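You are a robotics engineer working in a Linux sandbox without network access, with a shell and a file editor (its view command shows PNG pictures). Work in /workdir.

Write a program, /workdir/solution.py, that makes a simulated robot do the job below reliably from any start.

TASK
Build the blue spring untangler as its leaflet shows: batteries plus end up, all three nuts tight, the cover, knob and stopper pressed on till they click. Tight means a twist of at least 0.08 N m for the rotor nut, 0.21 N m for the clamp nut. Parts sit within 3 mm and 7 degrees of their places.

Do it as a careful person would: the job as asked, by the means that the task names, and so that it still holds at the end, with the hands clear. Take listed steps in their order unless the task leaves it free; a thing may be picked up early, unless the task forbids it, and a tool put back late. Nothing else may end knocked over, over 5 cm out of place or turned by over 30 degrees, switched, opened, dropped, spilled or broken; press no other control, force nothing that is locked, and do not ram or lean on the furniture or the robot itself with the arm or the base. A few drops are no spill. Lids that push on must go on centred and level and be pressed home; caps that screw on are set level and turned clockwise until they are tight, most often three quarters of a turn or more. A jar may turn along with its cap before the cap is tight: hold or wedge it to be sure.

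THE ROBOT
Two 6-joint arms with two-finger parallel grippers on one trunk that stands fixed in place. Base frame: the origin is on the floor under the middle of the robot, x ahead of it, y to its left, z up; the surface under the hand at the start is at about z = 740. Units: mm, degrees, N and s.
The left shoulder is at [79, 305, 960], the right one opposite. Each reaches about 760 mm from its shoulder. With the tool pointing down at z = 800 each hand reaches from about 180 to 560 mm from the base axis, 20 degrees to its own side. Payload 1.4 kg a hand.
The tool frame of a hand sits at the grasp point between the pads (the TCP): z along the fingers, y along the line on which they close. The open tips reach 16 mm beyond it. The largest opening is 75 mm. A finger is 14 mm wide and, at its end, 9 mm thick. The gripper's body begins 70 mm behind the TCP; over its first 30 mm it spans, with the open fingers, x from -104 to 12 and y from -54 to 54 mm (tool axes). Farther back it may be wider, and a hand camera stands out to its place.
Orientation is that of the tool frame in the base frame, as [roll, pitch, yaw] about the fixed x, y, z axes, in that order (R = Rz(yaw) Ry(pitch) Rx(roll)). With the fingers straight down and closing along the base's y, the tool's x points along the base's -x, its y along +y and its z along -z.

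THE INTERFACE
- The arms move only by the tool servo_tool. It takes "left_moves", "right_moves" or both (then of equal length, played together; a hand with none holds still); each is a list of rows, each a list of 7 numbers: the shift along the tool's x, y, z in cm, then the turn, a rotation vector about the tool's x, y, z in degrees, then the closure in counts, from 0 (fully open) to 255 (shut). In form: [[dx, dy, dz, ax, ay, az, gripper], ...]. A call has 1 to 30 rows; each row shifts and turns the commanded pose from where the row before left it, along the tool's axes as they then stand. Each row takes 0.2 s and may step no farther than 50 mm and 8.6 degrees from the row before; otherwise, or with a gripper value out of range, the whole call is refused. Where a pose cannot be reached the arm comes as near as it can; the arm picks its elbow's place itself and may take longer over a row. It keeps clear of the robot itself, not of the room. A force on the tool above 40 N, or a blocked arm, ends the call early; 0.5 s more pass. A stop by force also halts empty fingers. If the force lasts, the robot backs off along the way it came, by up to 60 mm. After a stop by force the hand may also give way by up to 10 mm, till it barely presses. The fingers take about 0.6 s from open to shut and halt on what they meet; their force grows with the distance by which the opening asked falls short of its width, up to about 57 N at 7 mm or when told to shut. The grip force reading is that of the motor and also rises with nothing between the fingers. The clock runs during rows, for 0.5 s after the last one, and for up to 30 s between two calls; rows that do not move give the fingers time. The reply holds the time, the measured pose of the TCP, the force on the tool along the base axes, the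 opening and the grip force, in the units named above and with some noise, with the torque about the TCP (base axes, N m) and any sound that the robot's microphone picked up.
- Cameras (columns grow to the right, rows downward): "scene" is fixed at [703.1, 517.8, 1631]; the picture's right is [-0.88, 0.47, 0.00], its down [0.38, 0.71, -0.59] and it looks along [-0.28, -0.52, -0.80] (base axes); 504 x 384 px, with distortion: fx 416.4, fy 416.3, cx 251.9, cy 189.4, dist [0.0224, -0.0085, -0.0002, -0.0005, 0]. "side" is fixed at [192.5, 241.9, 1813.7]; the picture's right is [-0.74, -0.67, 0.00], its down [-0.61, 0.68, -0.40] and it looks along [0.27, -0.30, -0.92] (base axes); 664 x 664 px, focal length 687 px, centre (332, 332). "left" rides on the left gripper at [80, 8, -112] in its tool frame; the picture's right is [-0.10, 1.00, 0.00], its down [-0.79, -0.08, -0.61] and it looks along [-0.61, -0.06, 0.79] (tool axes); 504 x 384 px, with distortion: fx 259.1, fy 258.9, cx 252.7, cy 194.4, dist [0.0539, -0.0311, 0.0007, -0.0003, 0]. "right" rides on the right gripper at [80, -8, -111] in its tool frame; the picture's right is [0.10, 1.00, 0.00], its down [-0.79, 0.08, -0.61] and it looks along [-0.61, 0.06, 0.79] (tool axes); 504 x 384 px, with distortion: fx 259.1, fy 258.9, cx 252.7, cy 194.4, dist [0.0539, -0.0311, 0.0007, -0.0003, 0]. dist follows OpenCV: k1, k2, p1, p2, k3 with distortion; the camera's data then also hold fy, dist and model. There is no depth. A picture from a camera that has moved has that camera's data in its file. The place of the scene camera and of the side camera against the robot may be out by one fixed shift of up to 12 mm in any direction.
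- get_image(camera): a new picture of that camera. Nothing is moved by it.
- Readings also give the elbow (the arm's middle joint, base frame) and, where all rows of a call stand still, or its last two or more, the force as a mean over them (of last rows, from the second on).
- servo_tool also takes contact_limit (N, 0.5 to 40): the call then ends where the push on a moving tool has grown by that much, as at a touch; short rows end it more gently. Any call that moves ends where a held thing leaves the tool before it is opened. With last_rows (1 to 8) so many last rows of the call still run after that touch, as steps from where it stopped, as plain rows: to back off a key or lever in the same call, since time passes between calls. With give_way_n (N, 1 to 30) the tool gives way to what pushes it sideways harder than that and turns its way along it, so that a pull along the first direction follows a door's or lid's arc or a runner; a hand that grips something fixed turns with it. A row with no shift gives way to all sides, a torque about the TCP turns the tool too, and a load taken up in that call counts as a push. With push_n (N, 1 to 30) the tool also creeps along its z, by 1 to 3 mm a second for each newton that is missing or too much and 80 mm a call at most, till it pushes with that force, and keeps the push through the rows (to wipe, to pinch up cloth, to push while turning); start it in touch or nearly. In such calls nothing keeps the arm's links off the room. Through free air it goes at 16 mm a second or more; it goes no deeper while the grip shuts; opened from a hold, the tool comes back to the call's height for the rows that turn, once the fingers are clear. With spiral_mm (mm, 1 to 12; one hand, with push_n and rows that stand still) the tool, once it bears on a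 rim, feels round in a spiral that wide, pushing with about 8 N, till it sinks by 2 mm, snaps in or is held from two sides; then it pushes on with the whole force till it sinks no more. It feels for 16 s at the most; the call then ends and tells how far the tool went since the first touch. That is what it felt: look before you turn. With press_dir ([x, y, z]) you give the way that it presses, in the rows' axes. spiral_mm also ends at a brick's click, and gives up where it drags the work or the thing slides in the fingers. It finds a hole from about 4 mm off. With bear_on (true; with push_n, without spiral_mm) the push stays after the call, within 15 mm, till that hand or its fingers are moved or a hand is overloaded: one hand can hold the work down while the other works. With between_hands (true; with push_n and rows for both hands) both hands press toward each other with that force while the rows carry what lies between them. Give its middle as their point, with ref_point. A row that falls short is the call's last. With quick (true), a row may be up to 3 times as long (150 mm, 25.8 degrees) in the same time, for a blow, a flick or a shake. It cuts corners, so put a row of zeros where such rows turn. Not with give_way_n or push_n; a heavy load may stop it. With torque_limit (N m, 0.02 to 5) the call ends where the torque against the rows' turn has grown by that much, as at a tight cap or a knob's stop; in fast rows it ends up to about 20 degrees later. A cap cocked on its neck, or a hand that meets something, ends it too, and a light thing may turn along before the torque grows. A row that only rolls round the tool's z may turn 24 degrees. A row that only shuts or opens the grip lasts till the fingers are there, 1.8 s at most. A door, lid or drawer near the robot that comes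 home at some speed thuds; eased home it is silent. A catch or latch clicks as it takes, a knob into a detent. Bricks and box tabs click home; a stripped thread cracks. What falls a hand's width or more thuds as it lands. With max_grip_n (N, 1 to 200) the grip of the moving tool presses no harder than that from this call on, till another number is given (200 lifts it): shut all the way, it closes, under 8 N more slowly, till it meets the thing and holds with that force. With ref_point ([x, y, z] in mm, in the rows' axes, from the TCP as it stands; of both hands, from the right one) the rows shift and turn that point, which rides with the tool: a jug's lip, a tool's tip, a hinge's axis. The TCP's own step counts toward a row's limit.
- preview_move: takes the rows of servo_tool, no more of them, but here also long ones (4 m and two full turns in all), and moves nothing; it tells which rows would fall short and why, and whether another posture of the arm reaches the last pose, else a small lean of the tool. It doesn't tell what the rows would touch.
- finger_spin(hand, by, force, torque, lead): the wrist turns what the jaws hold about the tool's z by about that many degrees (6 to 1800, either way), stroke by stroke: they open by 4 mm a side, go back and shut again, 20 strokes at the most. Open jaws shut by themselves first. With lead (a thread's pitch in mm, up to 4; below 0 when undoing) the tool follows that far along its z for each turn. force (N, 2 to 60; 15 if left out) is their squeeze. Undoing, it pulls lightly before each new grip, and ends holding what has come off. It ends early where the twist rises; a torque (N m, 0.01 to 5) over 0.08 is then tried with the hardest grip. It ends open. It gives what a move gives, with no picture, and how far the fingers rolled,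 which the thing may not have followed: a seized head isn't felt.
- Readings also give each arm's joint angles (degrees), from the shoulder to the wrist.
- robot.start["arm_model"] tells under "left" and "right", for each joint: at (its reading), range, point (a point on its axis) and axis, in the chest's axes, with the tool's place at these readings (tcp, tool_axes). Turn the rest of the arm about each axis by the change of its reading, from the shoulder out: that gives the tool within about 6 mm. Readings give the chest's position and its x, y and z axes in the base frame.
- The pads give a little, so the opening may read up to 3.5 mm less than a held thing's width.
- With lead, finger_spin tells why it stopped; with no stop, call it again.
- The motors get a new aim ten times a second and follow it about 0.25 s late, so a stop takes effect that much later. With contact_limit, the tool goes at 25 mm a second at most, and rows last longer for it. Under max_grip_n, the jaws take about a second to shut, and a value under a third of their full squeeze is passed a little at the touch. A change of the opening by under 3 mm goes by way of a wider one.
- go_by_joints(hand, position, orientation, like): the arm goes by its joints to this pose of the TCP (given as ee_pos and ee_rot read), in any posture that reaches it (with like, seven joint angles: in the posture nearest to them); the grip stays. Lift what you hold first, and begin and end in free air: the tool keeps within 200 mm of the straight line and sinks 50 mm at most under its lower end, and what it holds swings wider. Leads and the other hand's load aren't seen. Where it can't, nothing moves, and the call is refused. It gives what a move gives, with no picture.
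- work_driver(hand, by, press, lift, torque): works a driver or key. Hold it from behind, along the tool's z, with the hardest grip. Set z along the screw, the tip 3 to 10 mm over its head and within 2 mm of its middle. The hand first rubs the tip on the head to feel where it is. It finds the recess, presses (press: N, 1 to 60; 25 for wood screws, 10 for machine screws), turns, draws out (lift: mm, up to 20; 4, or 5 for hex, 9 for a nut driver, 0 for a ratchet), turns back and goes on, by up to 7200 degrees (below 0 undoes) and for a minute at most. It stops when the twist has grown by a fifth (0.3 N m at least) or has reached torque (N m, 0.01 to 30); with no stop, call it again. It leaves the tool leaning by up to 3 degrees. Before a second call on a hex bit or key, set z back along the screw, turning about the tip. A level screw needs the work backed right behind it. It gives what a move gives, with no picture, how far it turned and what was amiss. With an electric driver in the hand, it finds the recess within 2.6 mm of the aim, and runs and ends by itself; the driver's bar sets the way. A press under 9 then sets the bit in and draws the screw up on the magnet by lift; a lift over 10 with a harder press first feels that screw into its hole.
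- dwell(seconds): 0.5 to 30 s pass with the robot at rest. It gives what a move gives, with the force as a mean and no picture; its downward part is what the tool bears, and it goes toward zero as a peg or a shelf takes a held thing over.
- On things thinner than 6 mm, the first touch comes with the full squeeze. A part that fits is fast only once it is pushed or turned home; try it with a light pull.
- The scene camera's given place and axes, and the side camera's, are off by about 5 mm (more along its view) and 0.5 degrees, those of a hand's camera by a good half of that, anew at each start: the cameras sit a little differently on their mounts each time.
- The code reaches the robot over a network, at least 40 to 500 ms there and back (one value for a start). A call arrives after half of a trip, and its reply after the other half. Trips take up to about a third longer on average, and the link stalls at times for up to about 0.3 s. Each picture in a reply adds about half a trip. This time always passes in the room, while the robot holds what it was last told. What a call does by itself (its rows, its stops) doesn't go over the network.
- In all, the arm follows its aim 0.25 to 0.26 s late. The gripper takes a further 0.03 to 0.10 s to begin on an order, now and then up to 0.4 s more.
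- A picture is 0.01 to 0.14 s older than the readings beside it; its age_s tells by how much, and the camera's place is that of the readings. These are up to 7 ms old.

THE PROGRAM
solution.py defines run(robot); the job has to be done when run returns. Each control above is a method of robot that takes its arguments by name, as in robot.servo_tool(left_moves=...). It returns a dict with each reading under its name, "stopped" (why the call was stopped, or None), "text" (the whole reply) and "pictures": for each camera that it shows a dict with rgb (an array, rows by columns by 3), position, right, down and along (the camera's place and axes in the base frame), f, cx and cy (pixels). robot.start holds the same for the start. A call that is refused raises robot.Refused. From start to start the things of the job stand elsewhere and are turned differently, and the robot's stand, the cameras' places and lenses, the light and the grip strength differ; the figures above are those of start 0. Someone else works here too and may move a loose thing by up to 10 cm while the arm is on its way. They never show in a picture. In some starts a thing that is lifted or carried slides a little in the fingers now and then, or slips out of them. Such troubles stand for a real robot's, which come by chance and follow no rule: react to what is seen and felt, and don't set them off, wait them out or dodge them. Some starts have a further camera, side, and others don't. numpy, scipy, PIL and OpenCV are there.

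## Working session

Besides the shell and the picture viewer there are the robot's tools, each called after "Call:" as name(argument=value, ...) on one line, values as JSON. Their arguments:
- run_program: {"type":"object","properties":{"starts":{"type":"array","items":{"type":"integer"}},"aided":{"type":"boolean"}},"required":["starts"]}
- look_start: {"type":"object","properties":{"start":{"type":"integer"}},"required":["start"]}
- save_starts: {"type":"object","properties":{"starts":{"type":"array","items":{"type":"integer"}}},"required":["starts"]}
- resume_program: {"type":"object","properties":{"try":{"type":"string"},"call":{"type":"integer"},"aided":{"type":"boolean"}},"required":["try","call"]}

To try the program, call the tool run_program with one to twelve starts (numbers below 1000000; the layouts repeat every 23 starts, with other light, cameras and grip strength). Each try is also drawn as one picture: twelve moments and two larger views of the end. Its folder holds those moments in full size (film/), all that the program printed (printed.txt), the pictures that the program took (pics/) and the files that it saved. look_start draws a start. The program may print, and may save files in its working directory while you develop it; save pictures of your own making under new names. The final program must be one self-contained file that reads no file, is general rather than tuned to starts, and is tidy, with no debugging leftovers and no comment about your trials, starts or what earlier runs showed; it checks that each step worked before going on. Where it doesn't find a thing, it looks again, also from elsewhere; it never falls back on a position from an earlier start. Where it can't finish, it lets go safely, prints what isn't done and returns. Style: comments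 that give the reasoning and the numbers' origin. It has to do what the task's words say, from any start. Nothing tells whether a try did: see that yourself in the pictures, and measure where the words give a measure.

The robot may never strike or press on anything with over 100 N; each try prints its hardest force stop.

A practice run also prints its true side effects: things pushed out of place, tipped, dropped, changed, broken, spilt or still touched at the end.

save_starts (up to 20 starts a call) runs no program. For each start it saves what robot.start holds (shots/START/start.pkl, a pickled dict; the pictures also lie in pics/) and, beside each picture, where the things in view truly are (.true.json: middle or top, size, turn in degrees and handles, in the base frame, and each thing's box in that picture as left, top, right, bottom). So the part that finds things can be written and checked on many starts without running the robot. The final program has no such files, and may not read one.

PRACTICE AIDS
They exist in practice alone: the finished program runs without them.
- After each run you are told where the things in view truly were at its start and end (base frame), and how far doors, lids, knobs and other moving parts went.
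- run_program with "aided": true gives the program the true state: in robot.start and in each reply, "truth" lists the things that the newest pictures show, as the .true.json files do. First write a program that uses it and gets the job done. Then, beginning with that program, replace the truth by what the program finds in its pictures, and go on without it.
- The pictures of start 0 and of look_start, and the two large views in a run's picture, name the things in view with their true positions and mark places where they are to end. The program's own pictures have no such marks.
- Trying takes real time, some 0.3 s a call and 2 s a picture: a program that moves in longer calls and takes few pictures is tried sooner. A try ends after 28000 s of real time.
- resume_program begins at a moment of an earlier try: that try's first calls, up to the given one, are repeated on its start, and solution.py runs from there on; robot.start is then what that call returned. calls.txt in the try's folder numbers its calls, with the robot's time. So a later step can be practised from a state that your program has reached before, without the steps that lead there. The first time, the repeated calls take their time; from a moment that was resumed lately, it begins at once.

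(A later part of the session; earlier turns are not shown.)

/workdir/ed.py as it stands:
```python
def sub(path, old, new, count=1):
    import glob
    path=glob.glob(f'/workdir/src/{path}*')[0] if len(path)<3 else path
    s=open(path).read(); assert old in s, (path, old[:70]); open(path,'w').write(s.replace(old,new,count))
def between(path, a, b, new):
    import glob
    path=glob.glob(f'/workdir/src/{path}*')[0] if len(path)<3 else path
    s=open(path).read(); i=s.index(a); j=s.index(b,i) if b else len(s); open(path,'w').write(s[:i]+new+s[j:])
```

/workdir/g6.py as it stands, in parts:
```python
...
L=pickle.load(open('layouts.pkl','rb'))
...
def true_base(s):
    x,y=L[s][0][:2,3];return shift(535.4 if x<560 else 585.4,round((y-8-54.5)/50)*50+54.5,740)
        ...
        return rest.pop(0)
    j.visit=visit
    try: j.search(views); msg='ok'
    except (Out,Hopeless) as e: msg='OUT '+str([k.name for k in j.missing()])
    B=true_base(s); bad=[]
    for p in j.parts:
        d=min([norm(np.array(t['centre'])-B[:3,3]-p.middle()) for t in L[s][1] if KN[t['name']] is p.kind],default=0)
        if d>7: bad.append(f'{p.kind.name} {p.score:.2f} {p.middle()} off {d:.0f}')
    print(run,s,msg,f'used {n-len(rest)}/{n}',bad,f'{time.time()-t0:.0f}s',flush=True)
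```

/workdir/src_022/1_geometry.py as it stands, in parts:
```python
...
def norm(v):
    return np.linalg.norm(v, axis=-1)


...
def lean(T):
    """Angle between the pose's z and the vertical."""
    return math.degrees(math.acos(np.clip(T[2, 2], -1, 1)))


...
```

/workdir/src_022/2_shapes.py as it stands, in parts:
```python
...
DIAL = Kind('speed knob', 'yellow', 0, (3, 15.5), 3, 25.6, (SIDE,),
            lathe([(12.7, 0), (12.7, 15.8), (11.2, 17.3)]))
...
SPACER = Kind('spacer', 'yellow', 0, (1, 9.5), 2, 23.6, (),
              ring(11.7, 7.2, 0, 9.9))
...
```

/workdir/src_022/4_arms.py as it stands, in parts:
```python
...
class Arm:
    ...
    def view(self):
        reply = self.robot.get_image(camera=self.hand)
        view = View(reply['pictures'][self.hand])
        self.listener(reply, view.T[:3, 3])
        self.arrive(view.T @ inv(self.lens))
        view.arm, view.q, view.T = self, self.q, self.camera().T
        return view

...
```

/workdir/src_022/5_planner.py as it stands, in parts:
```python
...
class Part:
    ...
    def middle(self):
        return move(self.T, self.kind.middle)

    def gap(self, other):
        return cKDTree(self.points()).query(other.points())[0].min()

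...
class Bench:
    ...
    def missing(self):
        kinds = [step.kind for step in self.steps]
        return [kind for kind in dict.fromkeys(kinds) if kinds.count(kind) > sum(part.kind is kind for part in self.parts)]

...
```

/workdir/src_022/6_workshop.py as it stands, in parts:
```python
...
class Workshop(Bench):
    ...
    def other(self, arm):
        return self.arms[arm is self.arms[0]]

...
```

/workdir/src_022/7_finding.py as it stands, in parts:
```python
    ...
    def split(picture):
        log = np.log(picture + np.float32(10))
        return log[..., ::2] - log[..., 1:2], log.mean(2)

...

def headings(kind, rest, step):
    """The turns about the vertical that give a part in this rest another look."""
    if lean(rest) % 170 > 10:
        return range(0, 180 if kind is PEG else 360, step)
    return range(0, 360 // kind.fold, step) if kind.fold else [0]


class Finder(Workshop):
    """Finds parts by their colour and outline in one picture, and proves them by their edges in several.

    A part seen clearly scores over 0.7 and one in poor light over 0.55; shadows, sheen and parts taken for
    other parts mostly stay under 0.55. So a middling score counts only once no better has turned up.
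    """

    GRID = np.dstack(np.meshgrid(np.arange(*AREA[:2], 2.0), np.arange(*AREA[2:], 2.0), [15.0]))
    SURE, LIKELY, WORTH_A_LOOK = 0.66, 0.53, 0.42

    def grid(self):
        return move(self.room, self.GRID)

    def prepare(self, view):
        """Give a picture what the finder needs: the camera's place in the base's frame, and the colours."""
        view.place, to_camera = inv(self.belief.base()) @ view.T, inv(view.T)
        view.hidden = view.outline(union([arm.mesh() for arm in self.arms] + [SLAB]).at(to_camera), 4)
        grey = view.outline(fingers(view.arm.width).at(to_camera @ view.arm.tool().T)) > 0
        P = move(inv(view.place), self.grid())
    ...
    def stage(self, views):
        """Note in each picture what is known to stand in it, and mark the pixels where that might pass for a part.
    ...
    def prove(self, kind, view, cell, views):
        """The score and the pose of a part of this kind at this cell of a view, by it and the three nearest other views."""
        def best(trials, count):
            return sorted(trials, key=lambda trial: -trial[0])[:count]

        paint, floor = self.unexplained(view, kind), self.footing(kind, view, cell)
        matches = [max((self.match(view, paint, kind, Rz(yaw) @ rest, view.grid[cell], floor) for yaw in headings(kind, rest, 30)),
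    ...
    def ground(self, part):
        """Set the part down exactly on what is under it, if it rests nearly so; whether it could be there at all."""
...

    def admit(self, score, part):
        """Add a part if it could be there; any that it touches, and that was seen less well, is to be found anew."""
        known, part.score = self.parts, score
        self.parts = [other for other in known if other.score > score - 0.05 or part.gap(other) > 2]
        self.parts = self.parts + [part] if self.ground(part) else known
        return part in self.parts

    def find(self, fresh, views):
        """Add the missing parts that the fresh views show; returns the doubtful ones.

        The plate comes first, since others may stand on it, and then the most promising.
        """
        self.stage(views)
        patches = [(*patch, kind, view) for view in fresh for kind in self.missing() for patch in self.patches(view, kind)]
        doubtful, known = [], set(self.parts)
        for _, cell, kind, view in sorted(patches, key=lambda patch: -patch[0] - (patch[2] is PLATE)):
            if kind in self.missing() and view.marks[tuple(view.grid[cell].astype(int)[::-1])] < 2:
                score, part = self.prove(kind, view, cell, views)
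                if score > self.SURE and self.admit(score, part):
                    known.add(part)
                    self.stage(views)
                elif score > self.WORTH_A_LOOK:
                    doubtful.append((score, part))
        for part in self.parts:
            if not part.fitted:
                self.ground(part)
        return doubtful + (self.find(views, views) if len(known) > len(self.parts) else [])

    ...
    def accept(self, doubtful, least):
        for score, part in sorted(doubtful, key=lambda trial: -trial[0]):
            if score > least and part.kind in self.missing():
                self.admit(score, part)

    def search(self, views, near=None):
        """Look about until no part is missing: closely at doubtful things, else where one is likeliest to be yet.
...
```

```bash
cd /workdir; cat ed.py; for r in 021_start138 021_start140 021_start147 021_start149 021_start155 022_start164; do echo "== $r"; grep -n "SETBACK" runs/$r/log.txt | cut -c1-150; done; sed -n 125,139p runs/022_start164/log.txt | cut -c1-200;  sed -n 170,260p runs/022_start164/log.txt | grep -v "base ok\|settle" | cut -c1-160
```

```text
def sub(path, old, new, count=1):
    import glob
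    path=glob.glob(f'/workdir/src/{path}*')[0] if len(path)<3 else path
    s=open(path).read(); assert old in s, (path, old[:70]); open(path,'w').write(s.replace(old,new,count))
def between(path, a, b, new):
    import glob
    path=glob.glob(f'/workdir/src/{path}*')[0] if len(path)<3 else path
    s=open(path).read(); i=s.index(a); j=s.index(b,i) if b else len(s); open(path,'w').write(s[:i]+new+s[j:])
== 021_start138
64:  26   104s   SETBACK there is no place to look from
65:  26   104s   SETBACK there is no place to look from
803: 590  1591s    SETBACK the peg is not to be made out in the hand
846: 625  1688s    SETBACK the right arm stays 17 mm from where it is sent
850: 631  1702s    SETBACK the right arm stays 33 mm from where it is sent
1436:1058  2934s    SETBACK the right arm was stopped: stopped in row 17 (right hand): the held thing left the tool; the commanded pose is now the mea
1467:1092  3008s    SETBACK the right arm was stopped: stopped in row 17 (right hand): the held thing left the tool; the commanded pose is now the mea
== 021_start140
367: 215   582s    SETBACK the spacer is not to be made out in the hand
509: 314   840s    SETBACK the right arm stays 16 mm from where it is sent
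513: 321   858s    SETBACK the right arm stays 27 mm from where it is sent
517: 327   871s    SETBACK the right arm stays 14 mm from where it is sent
== 021_start147
67:  31   137s   SETBACK there is no place to look from
1216: 841  2676s   SETBACK no grip on the clamp nut
== 021_start149
804: 587  1518s    SETBACK the cup is not where it was
1034: 744  1904s   SETBACK the plate is not where it was
1341: 978  2617s    SETBACK the fingers did not close right on the clamp nut
1366: 994  2660s    SETBACK the right arm was stopped: stopped in row 13 (right hand): the held thing left the tool; the commanded pose is now the mea
== 021_start155
1296: 935  2690s    SETBACK the clamp nut does not run down
1368:1126  3054s    SETBACK the clamp nut does not get tight
== 022_start164
158: 115   379s  SETBACK the left arm was stopped: stopped in row 5 (left hand): the arm was blocked; the commanded pose is now the measured one
340: 246   787s   SETBACK the left arm was stopped: stopped in row 14 (left hand): the held thing left the tool; the commanded pose is now the measure
343: 249   794s   SETBACK the speed knob has slipped from the fingers
1587:1182  3601s    SETBACK the left arm was stopped: it would meet the robot
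  85   302s    set_down  24.4
  86   306s        settle calls 1 miss 0.5 sag [-0. -1. -2.  1.  1.  2.]
  86   306s     travel left   [-49.1  34.7  95.8  42.8   0.1  -5.4] miss 0.5
  87   306s       l base ok  sh 0.79 pr 0.73 n 512 d 335 dx [-1.3  0.6  1.3 -0.2  0.1  0.2] sd [1.6 2.1 1.3 0.3 0.3 0.3]
  87   306s       l part ok  sh 1.00 pr 0.99 n 42 d 165 dx [-0.4  0.2  0.4  0.1  0.2  0. ] sd [1.3 1.1 1.4 1.3 1.5 1. ] -> [-212.5   31.4   43.1] lean 0.4 yaw -16.1 | err [ 0.7 -1.   0.2] true tilt 0 
  88   311s       settle calls 1 miss 1.1 sag [ 0. -1. -2.  0.  1.  0.]
  89   313s     bear   [-214.8   31.6    0.2] lean 0.2 yaw -15.7 w 7.7 F [0.9, -0.8, 0.3]
  89   313s     let_go 24.4
  91   316s      grip 24 w 24.4 force 0.1
  92   320s        settle calls 1 miss 1.3 sag [-0. -0. -2.  1.  1.  1.]
  92   320s pull_base
  92   320s  hauling  [-20.8  16.7   0. ] left cost 4 -87/20>-87/20 open 62/62 tcp [ 0.  1. 21.]
  94   336s     settle calls 2 miss 2.2 sag [ 1. -1. -1.  0. -0. -0.]
  94   336s  travel left   [-28.2  38.5  86.   47.7 -15.8 -58.9] miss 2.2
  95   336s    l base ok  sh 0.69 pr 0.63 n 955 d 283 dx [-0.4 -1.9 -0.7 -0.4  0.7 -0.1] sd [1.9 1.7 1.  0.3 0.3 0.4]
 126   437s   travel left  [ -15.1   50.6   68.2   36.5  -35.6 -101.3] miss 2.3
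 127   437s     prove clamp nut 0.82 [110.8 -20.6  -0.8] lean 0.1 yaw -2.5 | err [ 1.2 -1.2 -0.4] true tilt 0 yaw 157
 127   437s    aside right cost 8 40/40>70/40 open 44/44 tcp [ 0.  0. 22.] [-204.8   86.8    0. ]
 127   437s  shift_aside clamp nut 
 127   437s   take clamp nut 
 128   455s     park left 
 131   465s    travel right   [26.3 62.8 38.3 36.   8.3  8.7] miss 0.5
 132   465s      r part ok  sh 1.00 pr 0.86 n 35 d 216 dx [-0.3 -0.3 -0.1  0.  -0.  -0. ] sd [2.6 2.8 1.  0.5 0.6 0.2] -> [110.4 -20.9  -0. ] lean 0.0 yaw -2.5 
 136   476s      r part ok  sh 0.77 pr 0.62 n 154 d 151 dx [ 0.2  0.7 -0.2 -0.2  0.2  0. ] sd [0.8 1.1 0.7 0.5 0.5 0.2] -> [110.4 -20.   -0.2] lean 0.2 yaw -2.5
 141   489s      r part ok  sh 0.82 pr 0.67 n 152 d 143 dx [ 0.5 -0.5 -0.2 -0.1  0.3 -0. ] sd [0.6 0.7 0.5 0.5 0.5 0.2] -> [110.5 -20.8  -0.4] lean 0.5 yaw -2.5
 145   500s    grip 0 w 26.9 force 26.0
 147   504s      r part ok  sh 0.78 pr 0.67 n 133 d 145 dx [ 1.3  1.3  1.6 -0.9  1.2  0. ] sd [1.4 1.2 1.5 1.5 1.7 1. ] -> [113.  -20.6  44.7] lean 1.7 yaw -6.9
 147   504s   set_down  44.0
 149   520s    travel right   [ 54.7  25.4 124.3 -13.3  12.5  13.5] miss 2.0
 150   520s      r part ok  sh 0.75 pr 0.66 n 131 d 145 dx [-0.1 -0.1 -0.6  1.  -1.4  0. ] sd [1.2 1.1 1.1 1.2 1.4 1. ] -> [-203.8   86.7   46.2] lean 2.0 yaw 2
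 152   527s    bear   [-204.9   86.7    1.4] lean 0.2 yaw 27.6 w 26.2 F [0.3, 1.5, -0.1]
 152   527s    let_go 44.0
 154   529s     grip 44 w 44.6 force 0.1
 155   534s STEP 0 battery cpu 179
 155   534s do battery
 155   534s  inspect battery
 156   542s   travel left  [ 4.1 50.3 69.8 42.7  4.5 45.3] miss 2.1
 158   549s   travel left  [  7.7  52.   68.3  46.3 -35.  -60.6] miss 2.6
 159   549s     prove battery 0.87 [ 74.4 287.9   1.7] lean 0.5 yaw -5.8 | err [-3.4  0.6  1.7] true tilt 0 yaw -145
 159   549s  plan battery battery battery left cost 4 -3/30>-87/30 open 41/41 tcp [-3.  0. 53.] final True cpu 187
 159   549s  take battery 
 161   557s   travel left   [-1.3 42.  83.  28.2  1.1 -3.4] miss 1.0
 162   557s     l base BAD sh 0.17 pr 0.11 n 12 d 348 dx [-0.1 -0.4  0.5 -0.1  0.  -0. ] sd [1.8 1.4 1.6 0.3 0.3 0.3]
 162   557s     l part ok  sh 0.98 pr 0.92 n 178 d 199 dx [ 0.1  0.2  1.2  0.5 -0.1  0. ] sd [3.  2.9 1.1 0.6 0.6 0.3] -> [ 74.5 287.6   0.4] lean 0.4 yaw -5.8 
 164   562s     l part ok  sh 0.96 pr 0.90 n 184 d 181 dx [-0.2  0.2  0.2 -0.  -0.1  0. ] sd [0.8 1.8 0.7 0.3 0.4 0.4] -> [ 74.3 287.7   0.4] lean 0.4 yaw -5.8 
 166   566s     l part ok  sh 0.98 pr 0.94 n 190 d 168 dx [-0.2  0.2  0.   0.   0.1  0. ] sd [0.7 0.8 0.6 0.3 0.3 0.3] -> [ 74.2 287.8   0.4] lean 0.4 yaw -5.8 
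 167   568s   grip 0 w 24.5 force 32.0
 169   572s     l base BAD sh 0.50 pr 0.34 n 14 d 347 dx [ 0.8  1.9 -1.2  0.1 -0.   0.1] sd [2.  1.7 1.5 0.3 0.3 0.3]
 169   572s     l part ok  sh 0.93 pr 0.90 n 176 d 168 dx [0.1 0.  0.6 0.1 0.  0. ] sd [2.4 1.  1.5 1.  2.  1. ] -> [ 70.7 289.1  41.7] lean 0.9 yaw -5.9 | err 
 169   572s  insert battery 
 170   579s   travel left   [-17.8  53.5  48.9  68.4 -26.8 -67.9] miss 0.8
 170   579s   watch  
 171   588s    travel right  [ 59.7  19.3 116.3  -1.4 -37.4 -92.3] miss 2.8
 171   588s   align  3.0
 172   588s      r part ok  sh 0.97 pr 0.92 n 69 d 299 dx [-1.1  1.2 -1.1  0.1  0.   0. ] sd [2.1 1.8 1.4 0.5 1.6 1.1] -> [ 21.2 103.5  93.1] lean 0.2 yaw -89.9
 173   588s      l part ok  sh 0.89 pr 0.85 n 180 d 168 dx [-0.6 -0.2 -0.3 -0.2  0.7  0.1] sd [0.8 0.3 0.6 0.4 0.8 1. ] -> [ 22.1 105.2  93. ] lean 0.7 yaw -90.
 175   593s      r part ok  sh 0.91 pr 0.87 n 69 d 297 dx [ 1.5 -0.  -0.6  0.   0.1 -0.1] sd [0.6 0.6 0.5 0.3 0.5 1. ] -> [ 19.2 102.8  93.9] lean 0.4 yaw -90.0
 176   593s      l part ok  sh 0.89 pr 0.85 n 178 d 168 dx [-0.3 -0.1 -0.  -0.1  0.1  0. ] sd [0.4 0.2 0.3 0.3 0.4 1. ] -> [ 21.  103.   93.2] lean 0.5 yaw -90.
 177   599s   align  1.5
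 178   599s      r part ok  sh 0.92 pr 0.86 n 65 d 316 dx [-0.3 -0.1 -0.5 -0.  -0.  -0. ] sd [0.8 0.8 0.7 0.3 0.4 1. ] -> [ 20.5 102.2  48. ] lean 0.1 yaw -89.9
 179   599s      l part ok  sh 0.96 pr 0.93 n 176 d 168 dx [-0.4 -0.1  0.1 -0.   0.1  0.1] sd [0.3 0.2 0.2 0.2 0.3 1. ] -> [ 22.6 102.7  46.9] lean 0.1 yaw -89.
 181   603s      r part ok  sh 0.95 pr 0.90 n 64 d 316 dx [ 0.3  0.   0.1 -0.   0.  -0.1] sd [0.6 0.5 0.4 0.2 0.3 1. ] -> [ 20.3 102.   48.9] lean 0.2 yaw -90.1
 182   603s      l part ok  sh 0.95 pr 0.91 n 177 d 168 dx [-0.2 -0.1 -0.  -0.   0.   0.1] sd [0.2 0.2 0.2 0.2 0.3 1. ] -> [ 22.4 102.3  48.1] lean 0.2 yaw -90.
 185   610s      r part ok  sh 0.95 pr 0.89 n 61 d 316 dx [ 0.5 -0.1  0.1 -0.   0.  -0.1] sd [1.6 0.9 0.5 0.2 0.3 1. ] -> [ 21.8 100.8  50.8] lean 0.5 yaw -90.2
 186   610s      l part ok  sh 0.98 pr 0.95 n 178 d 168 dx [-0.3 -0.1  0.  -0.   0.   0.1] sd [0.2 0.1 0.2 0.2 0.2 1. ] -> [ 23.8 101.3  50.1] lean 0.4 yaw -90.
 189   617s      r part ok  sh 0.89 pr 0.83 n 65 d 316 dx [ 0.5 -0.2 -0.1 -0.  -0.  -0. ] sd [1.3 0.8 0.4 0.2 0.2 1. ] -> [ 20.2 101.8  48.4] lean 0.1 yaw -90.1
 190   617s      l part ok  sh 0.97 pr 0.93 n 178 d 168 dx [-0.2 -0.1 -0.  -0.   0.   0.1] sd [0.2 0.1 0.1 0.1 0.2 1. ] -> [ 22.5 102.3  47.6] lean 0.2 yaw -90.
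 191   623s   bear    [ 24.  102.7  44.7] lean 0.7 yaw -89.8 w 24.5 F [-2.0, 0.5, -1.0]
 193   636s   bear    [ 17.5 104.5  32.5] lean 0.9 yaw -89.9 w 24.6 F [-3.1, 0.8, -1.6]
```

```bash
cd /workdir; cat > h2.py <<'E'
from ed import *
between('7','''    def admit(self, score, part):''','''    def find(self, fresh, views):''','''    def admit(self, score, part):
        """Add a part if it could be there; one seen less well that it touches or doubles is to be found anew."""
        known, part.score, doubles = self.parts, score, part.kind not in self.missing()
        self.parts = [other for other in known if other.score > score - 0.05
                      or part.gap(other) > 2 and not (doubles and other.kind is part.kind)]
        self.parts = self.parts + [part] if part.kind in self.missing() and self.ground(part) else known
        return part in self.parts

''')
sub('7','''            if kind in self.missing() and view.marks[tuple(view.grid[cell].astype(int)[::-1])] < 2:
                score, part = self.prove(kind, view, cell, views)
                if score > self.SURE and self.admit(score, part):
                    known.add(part)
                    self.stage(views)
                elif score > self.WORTH_A_LOOK:
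                    doubtful.append((score, part))
''','''            if kind not in self.missing() or view.marks[tuple(view.grid[cell].astype(int)[::-1])] == 2:
                continue
            rivals = self.ALIKE if kind in self.ALIKE else [kind]
            for score, part in best([self.prove(rival, view, cell, views) for rival in rivals]):
                if score > self.SURE and self.admit(score, part):
                    known.add(part)
                    self.stage(views)
                    break
                if score > self.WORTH_A_LOOK:
                    doubtful.append((score, part))
''')
sub('7','''        def best(trials, count):
            return sorted(trials, key=lambda trial: -trial[0])[:count]

''','')
sub('7','''def headings(kind, rest, step):''','''def best(trials, count=None):
    """The trials whose first entry is highest, in that order."""
    return sorted(trials, key=lambda trial: -trial[0])[:count]


def headings(kind, rest, step):''')
sub('7','''        for score, part in sorted(doubtful, key=lambda trial: -trial[0]):''','''        for score, part in best(doubtful):''')
sub('7','''    SURE, LIKELY, WORTH_A_LOOK = 0.66, 0.53, 0.42
''','''    SURE, LIKELY, WORTH_A_LOOK = 0.66, 0.53, 0.42
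    ALIKE = (DIAL, SPACER)  # of one colour and girth, so that either is tried wherever one is sought
''')
s=open('src/7_finding.py').read()
import re
print([ (i+1,l) for i,l in enumerate(s.split('\n')) if re.search(r'\bbest\b',l)])
E
python3 h2.py; grep -n "\bbest\b" src/[1-68]*.py | cut -c1-120 | head -40
```

```text
[(32, 'def best(trials, count=None):'), (114, '        """How well the outline of a part that lies so fits the paint near this pixel, and its pose where it does best."""'), (128, '        _, best, _, offset = cv2.minMaxLoc(score)'), (129, '        return best, lying(pixel + offset - reach)'), (144, '        """Move a part to where its edges fit all these views best; with reach (px), from farther off.'), (187, '        trials = [trial for trial in best(trials, 2) if trial[1] > 0.35]'), (194, '        part = best(trials, 1)[0][2]'), (197, '        _, score, part = best([self.verify(kind, part.T, [view] + others, 5) for _, _, part in best(trials, 4)], 1)[0]'), (249, '            for score, part in best([self.prove(rival, view, cell, views) for rival in rivals]):'), (263, '        points, best = move(self.belief.base(), points), (np.inf, None, None)'), (266, '            cost, q = self.vantage(arm, points, elevations, distances, [x for x in sights if norm(x) < 380], worst=best[0])'), (267, '            best = best if q is None else (cost, q, arm)'), (268, '        _, q, arm = best'), (278, '        for score, part in best(doubtful):')]
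src/5_planner.py:169:        best, self.opening[k] = 0, 0
src/5_planner.py:176:                if room > best:
src/5_planner.py:177:                    best, self.opening[k] = room, opening
src/5_planner.py:180:        self.cost[k] += crowding(best) if best > 0.5 else np.inf
src/5_planner.py:283:        best = None
src/5_planner.py:287:                best, worst = way, way.cost
src/5_planner.py:288:        return best
src/5_planner.py:291:        """What it costs at best to take the part up where it lies."""
src/5_planner.py:317:        """The first carry of the best way that stands the part on a free spot and goes on from the
src/5_planner.py:318:        kind, best, stands = part.kind, None, [np.eye(4)]
src/5_planner.py:335:                        best, worst = first, first.cost + onward.cost
src/5_planner.py:338:        return best
src/5_planner.py:345:        best, worst, spots = None, 60, self.spots(part, np.vstack([obstacles, *keep_free]))
src/5_planner.py:357:                        best, worst = way, way.cost
src/5_planner.py:358:        return best
src/5_planner.py:397:        seat, obstacles, grips, best = self.seat(step), self.obstacles(step.part), Grips(step.kind,
src/5_planner.py:407:                    if not fresh or not total[first, grip] < best[0]:
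src/5_planner.py:410:                if total[first, grip] < best[0]:
src/5_planner.py:411:                    best = (total[first, grip], arm, grips.G[grip], site.opening[windows[first, :, 
src/5_planner.py:413:        if best[0] == np.inf:
src/5_planner.py:415:        return best[1:]
src/5_planner.py:426:        """The best shift of the base to free such a part, the space that it sweeps, and the parts 
src/6_workshop.py:173:        will do, the corners of the best are shaken at random, so many times.
src/6_workshop.py:180:        def better(best, via):
src/6_workshop.py:185:                if kept <= best[0]:
src/6_workshop.py:186:                    return best
src/6_workshop.py:189:        gap, ends, best = self.clearance(arm, self.other(arm).q), np.array([start, goal]), (-np.in
src/6_workshop.py:194:                best = best if best[0] >= 1 else better(best, [raised(start, level), *middle, rais
src/6_workshop.py:196:            if best[0] < 0.9:
src/6_workshop.py:197:                via = best[1] + rng.normal(0, 9, (len(best[1]), 6)) * (rng.random((len(best[1]), 1
src/6_workshop.py:198:                best = better(best, list(via)) if np.isfinite(arm.strain(via)).all() else best
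src/6_workshop.py:199:        return best[0], [q for before, q in zip([start] + best[1], best[1]) if min(norm(q - before
src/6_workshop.py:254:        """The cost and the reading of the best place from which to see the points (world).
src/6_workshop.py:273:        gap, best = self.clearance(arm, *postures), (worst, None)
src/6_workshop.py:276:            if cost[k] >= best[0]:
src/6_workshop.py:283:                best = (total, q[k]) if total < best[0] else best
src/6_workshop.py:284:        return best
```

```bash
cd /workdir; sed -i 's/def best(trials, count=None)/def ranked(trials, count=None)/; s/in best(trials/in ranked(trials/g; s/= best(trials, 1)/= ranked(trials, 1)/; s/= best(\[self.verify/= ranked([self.verify/; s/in best(\[self.prove/in ranked([self.prove/; s/in best(doubtful)/in ranked(doubtful)/' src/7_finding.py; grep -n "ranked\|best(" src/7_finding.py
cat > g7.py <<'E'
import sys
src=open('g6.py').read().replace("    j.visit=visit\n","""    j.visit=visit
    def prove(kind,view,cell,views,f=j.prove):
        score,p=f(kind,view,cell,views)
        if kind in (DIAL,SPACER) and score>0.42:
            B=true_base(s); d,t=min((norm((np.array(t['centre'])-B[:3,3]-p.middle())[:2]),t['name']) for t in L[s][1])
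            print('    ',kind.name,f'{score:.2f}','is',t if d<15 else 'nothing',f'lean {lean(p.T):.0f}')
        return score,p
    j.prove=prove
""")
exec(src)
E
(OMP_NUM_THREADS=1 python3 g7.py 022_start173 022_start162 022_start164 022_start166 022_start167 022_start174 022_start175 022_start177 022_start181 022_start182 022_start183 > g7a.txt 2>&1 &); (OMP_NUM_THREADS=1 python3 g7.py 021_start138 021_start140 021_start142 021_start146 021_start147 021_start148 021_start149 021_start153 021_start155 021_start157 021_start160 > g7b.txt 2>&1 &) ; sleep 2; awk 'length>120 {print FILENAME":"FNR": "$0}' src/*.py
```

```text
32:def ranked(trials, count=None):
187:        trials = [trial for trial in ranked(trials, 2) if trial[1] > 0.35]
194:        part = ranked(trials, 1)[0][2]
197:        _, score, part = ranked([self.verify(kind, part.T, [view] + others, 5) for _, _, part in ranked(trials, 4)], 1)[0]
249:            for score, part in ranked([self.prove(rival, view, cell, views) for rival in rivals]):
278:        for score, part in ranked(doubtful):
src/2_shapes.py:172:         return self.mesh.N @ T[2, :3] > 0.5 if self.colour == 'steel' else self.mesh.V[self.mesh.F, 2].min(1) < self.bare
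src/2_shapes.py:207:             toned(0, lathe([(27.05, 19.8), (27.05, 39.2), (23.45, 39.2), (23.45, 19.8)], tube=True, n=9, arc=(151, 209))))
src/2_shapes.py:231: FINGER = ((-56, 9.7, -77, 22.8), (-35, 6.6, -44.3, 16.9), (-12, 6.9, -26.3, 7), (7, 6.2, -13.3, 4), (16.1, 5.9, -6.8, 2.5))
src/2_shapes.py:232: FINGERS = [Mesh(toned(-1, loft([np.array([(a, s * 0.4, z), (a, s * (0.4 + t), z), (b, s * (0.4 + t / 2), z), (b, s * 0.4, z)])[::s]
src/2_shapes.py:238: STAIR = np.array([(-7, 7, 0, 9, 4, 16), (-31, 7, 0, 11.5, -14.5, 4), (-52, 7, 0, 17.5, -34.5, -14.5), (-81, 10, 0, 25, -54, -34.5)])
src/2_shapes.py:243: SLAB, KEEP_OFF = Mesh(box(100, SLAB_FRONT, -435, 435, 838, SLAB_TOP)), Mesh(box(100, SLAB_FRONT + 12, -447, 447, TABLE, SLAB_TOP + 12))
src/2_shapes.py:245: HAND_CORNERS = np.array([(x0, y, z1) for x0, *_, z1 in STAIR[1:] for y in (-45, 45)] + list(Mesh(*[box(*b) for b in BODY]).V))
src/2_shapes.py:253:     """Distance to the nearest of the points P (tool frame) from a hand that opens from width to opening; negative inside."""
src/3_vision.py:184:     """The pose T as seen with the camera turned (by up to reach px) so that most edges lie on edges of their direction."""
src/3_vision.py:197:     for k, (u, v) in zip(np.round(np.arctan2(n[:, 1], n[:, 0]) / (math.pi / 8)).astype(int) % 8, uv.round().astype(int)):
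src/4_arms.py:75:     CLOUDS = (FINGER, FINGER * [1, -1, 1], Mesh(*[box(*b) for b in BODY]).points(18), FOREARM_MESH.points(35), WRIST_MESH.points(30))
src/4_arms.py:79:         self.opening, self.squeeze, self.aim, self.sag, self.q, self.listener = 75, 200, None, np.zeros(6), None, listener
src/4_arms.py:87:         return pose(Rotation.from_euler('xyz', reply[self.hand + '_ee_rot'], degrees=True).as_matrix(), reply[self.hand + '_ee_pos'])
src/4_arms.py:102:             slack = self.tool().J[:, self.belief.rows[self.hand, 'offsets']][:, 0] * math.radians(min(abs(q[0] - self.q[0]), 0.15))
src/4_arms.py:120:         return backward(self.side, T @ inv(self.belief.value[self.hand, 'play']), BENT) - self.belief.value[self.hand, 'offsets']
src/4_arms.py:142:         return np.vstack([move(T, cloud) for T, cloud in zip((tool @ jaw, tool @ inv(jaw), tool, elbow, wrist), self.CLOUDS)])
src/4_arms.py:153:         """Set the aim to where the arm is. Rows count from it; it is not known after a stop, and drifts over many rows."""
src/4_arms.py:157:                 hand=self.hand, position=T[:3, 3].tolist(), like=[-s * q[0], q[1], 0, q[2], q[3], 90 + s * q[4], s * q[5]],
src/4_arms.py:171:             far = max(norm(jacobian(self.side, x, forward(self.side, x)[:3, 3])[:3] @ np.radians(q - last)) for x in (last, q))
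src/4_arms.py:177:         rows = [np.r_[x[:3] / 10, np.degrees(x[3:])].round(5).tolist() + [round(255 * max(1 - self.opening / 75, 0))] for x in steps]
src/4_arms.py:179:             self.note(self.robot.servo_tool(**{self.hand + '_moves': rows[first:first + 30]}, max_grip_n=self.squeeze, **options))
src/4_arms.py:244:         round_ = self.joints(np.array([shift(*point + [r * math.cos(a), r * math.sin(a), 0]) @ Rz(wiggle * r * math.sin(0.6 * a))
src/5_planner.py:43:             Step(BIN, CUP, 0, DECK + 1, 3.8), Step(DRUM, 0, 0, HOUSING, 18.8), Step(SLIDE, CHUTE, 0, HOUSING, 7.3, beside=-4), plate,
src/5_planner.py:88:     at = at[(move(rest, tips)[..., 2].min(1) >= low) & ((tips[..., 2].min(1) >= kind.floor) | (abs(angle) > 35 and lean(rest) > 10))]
src/5_planner.py:156:         tips = 16 * height[:, 2] - np.abs(height[:, 0]) * 7 - np.abs(height[:, 1]) * (self.width / 2 + 12) + height[:, 3]
src/5_planner.py:217:         self.start, self.end, self.opening, self.release = start.poses[0], end.poses[k], start.opening[a], end.opening[b]
src/5_planner.py:249:         return [kind for kind in dict.fromkeys(kinds) if kinds.count(kind) > sum(part.kind is kind for part in self.parts)]
src/5_planner.py:266:         return sum(6 * np.exp(-norm((tools - tool)[:, :3].reshape(-1, 12) * ([3, 3, 3, 0.05] * 3))) for tool in self.failed)
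src/5_planner.py:279:         return self.wary([Site(arm, kind, self.world(T) @ Rz(turns), grips.G, grips.width, obstacles, keys) for arm in self.arms])
src/5_planner.py:293:         return min(min(site.cheapest(grips.cost)[1], default=np.inf) for site in self.sites(part, part.T, grips, obstacles))
src/5_planner.py:301:         cost = (np.maximum(45 - room, 0) / 10) ** 2 + np.where((room < 12) | (norm(grid - part.T[:3, 3]) < 5), np.inf, 0)
src/5_planner.py:314:         return [shift(-5, 8, COVER.height) @ step.seat for step in self.steps if free and step.kind is COVER and step.part]
src/5_planner.py:320:         starts, seats = self.sites(part, T, grips, obstacles), self.ends(kind, seat, standing, obstacles, symmetries(kind))
src/5_planner.py:386:             ways += [(first.cost, part, first, False)] if first else [(direct.cost, part, direct, True)] if direct else []
src/5_planner.py:389:             for other in [part] + [other for other in self.parts if other is not part and not other.fitted and part.gap(other) < 60]:
src/5_planner.py:397:         seat, obstacles, grips, best = self.seat(step), self.obstacles(step.part), Grips(step.kind, np.eye(4)), (np.inf,)
src/5_planner.py:420:             if not part.fitted and part.T[0, 3] > 40 and abs(part.T[1, 3]) < 120 and not any(step.has(part) for step in self.steps):
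src/5_planner.py:435:             hit = [other for other in self.parts if not other.fitted and other is not part and near.query(other.points()[:, :2])[0].min() < 10]
src/5_planner.py:436:             plans.append((self.taking(part, self.obstacles(parts=[], hull=self.HULL + way)) + 5 * len(hit), way, swept, hit))
src/5_planner.py:441:         grips, rest = Grips(HANDLE, np.eye(4)), self.HULL[(np.abs(self.HULL - HANDLE_PLACE[:3, 3]).max(1) > 29) | (self.HULL[:, 2] < DECK + 1)]
src/6_workshop.py:23:         belief = Belief('base', 'part', *[(hand, what) for hand in ('left', 'right') for what in ('offsets', 'mount', 'play')])
src/6_workshop.py:56:         return union([BASE] + [part.kind.mesh.at(part.T) for part in self.parts if part.fitted and part is not self.focus])
src/6_workshop.py:75:         moved = [view.pixel(move(expected @ twist(x), corners)) for x in np.vstack([np.zeros(6), np.linalg.cholesky(doubt).T])]
src/6_workshop.py:80:             starts += [best_shift(view, mesh, Rz(roll) @ expected, reach, scene) for roll in ((-4, 0, 4) if pixels > 12 else (0,))]
src/6_workshop.py:83:         fit = max((Fit(view, mesh, expected, doubt, scene, start, sigmas, step) for start in starts), key=lambda fit: fit.proof)
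src/6_workshop.py:91:         """Fit again with this much more doubt about a thing that may have slid; the doubt stays only if the fit is good."""
src/6_workshop.py:182:             way = [np.linspace(a, b, 2 + int((np.abs(b - a) / [1.5, 1.5, 2.5, 4, 4, 8]).max()))[1:] for a, b in zip(corners, corners[1:])]
src/6_workshop.py:199:         return best[0], [q for before, q in zip([start] + best[1], best[1]) if min(norm(q - before), norm(q - goal)) > 0.1]
src/6_workshop.py:228:         """Go to at least this height over the tool pose T, and higher until there is room all round; returns how high."""
src/6_workshop.py:261:             bearing(target - shoulder(arm.side)) + np.arange(-120, 121, 15), elevations, distances, (-45, -20, 0, 20, 45)))
src/6_workshop.py:274:         things = union([self.built().at(self.belief.base())] + self.loose(self.focus) + [self.other(arm).mesh(x) for x in postures[:1]])
src/6_workshop.py:290:         blue = cv2.morphologyEx(((hue > 95) & (hue < 112) & (saturation > 70)).astype(np.uint8), cv2.MORPH_OPEN, np.ones((5, 5)))
src/6_workshop.py:306:         """To within 15 mm, which is how well the fixed cameras' places are known; if need be with the arms drawn back."""
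src/7_finding.py:28:     steel = ramp(strength, 0.3, 0.2) * ramp(tint[..., 0] - tint[..., 1], 0.3, 0.15) * ramp(np.hypot(light / 0.35, odd / 0.17), 0.5, 1)
src/7_finding.py:68:         table = cv2.dilate(table, np.ones((5, 5))) > view.outline(union([BASE, LEAFLET.at(self.leaflet)]).at(inv(view.place)))
src/7_finding.py:77:         meshes = [BASE, FURNITURE.at(self.room), LEAFLET.at(self.leaflet)] + [part.kind.mesh.at(part.T) for part in self.parts]
src/7_finding.py:80:         scenery, marks = union(meshes), np.concatenate([np.full(len(mesh.F), mark) for mesh, mark in zip(meshes, marks)])
src/7_finding.py:92:         poses = np.array([LEAFLET_PLACE @ shift(x, 0, 0) @ Rz(yaw) for x in range(-26, 27, 2) for yaw in np.arange(-8, 8.1, 0.5)])
src/7_finding.py:105:         """Unexplained patches of the kind's colour and about its size: how promising each is, and its cell of the grid."""
src/7_finding.py:114:         """How well the outline of a part that lies so fits the paint near this pixel, and its pose where it does best."""
src/7_finding.py:141:         return (clear.sum() / painted.sum(), sample(view.paint[kind.colour], view.pixel(P[clear])[None]).mean()) if clear.any() else (0, 0)
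src/7_finding.py:165:         return ((score - 0.45 - 0.06 * (lean(T) > 10) - 0.06 * (lean(T) > 150)) @ count, score @ count ** 0.5 / (np.sum(count ** 0.5) + 1),
src/7_finding.py:181:         """The score and the pose of a part of this kind at this cell of a view, by it and the three nearest other views."""
src/7_finding.py:183:         matches = [max((self.match(view, paint, kind, Rz(yaw) @ rest, view.grid[cell], floor) for yaw in headings(kind, rest, 30)),
src/7_finding.py:197:         _, score, part = ranked([self.verify(kind, part.T, [view] + others, 5) for _, _, part in ranked(trials, 4)], 1)[0]
src/7_finding.py:198:         # the base's shaded sides and hollows look much like grey parts, and only one that was dropped is likely to be there
src/7_finding.py:226:         shut_away = self.behind_leaflet(part.middle()) or inside(part.middle(), *HOUSING_SIDES) and part.middle()[2] < HOUSING
src/7_finding.py:243:         patches = [(*patch, kind, view) for view in fresh for kind in self.missing() for patch in self.patches(view, kind)]
src/7_finding.py:266:             cost, q = self.vantage(arm, points, elevations, distances, [x for x in sights if norm(x) < 380], worst=best[0])
src/7_finding.py:306:             score, part = max(((score, part) for score, part in doubtful if part.kind in self.missing() and self.ground(part)
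src/7_finding.py:312:                 heap = cv2.GaussianBlur(hope.reshape(self.GRID[2::5, 2::5].shape[:2]), (0, 0), 4, borderType=cv2.BORDER_CONSTANT)
src/7_finding.py:325:         """Find a loose part anew in close pictures from two sides, and any that these show to have left their places."""
src/7_finding.py:336:         self.accept([trial for trial in self.find(views, views) + [again] if norm(trial[1].middle() - part.middle()) < 12],
src/8_job.py:55:         """Have the open fingers round the nut at the first heading; if they have caught on something, lift them first."""
src/8_job.py:78:         """So many strokes with a grip of 10 N, which slips short of tight; False once the nut is felt to stay behind."""
src/8_job.py:132:         """A free nut reads 0.03 N m, and one reading scatters by 0.04; the mean of the last few must prove the twist."""
src/8_job.py:133:         return any(np.mean(twists[-n:]) - 0.03 - 0.14 / math.sqrt(n) > 1.15 * self.step.torque for n in range(2, len(twists) + 1))
src/8_job.py:192:         """Send the other arm to where it sees the held part at the first of these heights over T, and is clear at all."""
src/8_job.py:231:         """Push the held part down at T. One that must be turned right is wiggled: at its rim, by a third of the circling."""
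src/8_job.py:274:         for force, radius in ((4, 0), (7, 0), (7, 2), (10, 0), (10, 3), (13, 0), (13, 2), (16, 0), (16, 3), (20, 0), (25, 0)):
src/8_job.py:344:         """The seats leave about a millimetre of play, so a part that is farther off than a picture's error is not in."""
src/8_job.py:351:         """See that a part let go in its seat sits right: by its click, from where the hands are, or from two other sides."""
src/8_job.py:501:         left = [step.kind.name + ' (not tight)' * step.done() for step in self.steps if not (step.done() and step.tight)]
```

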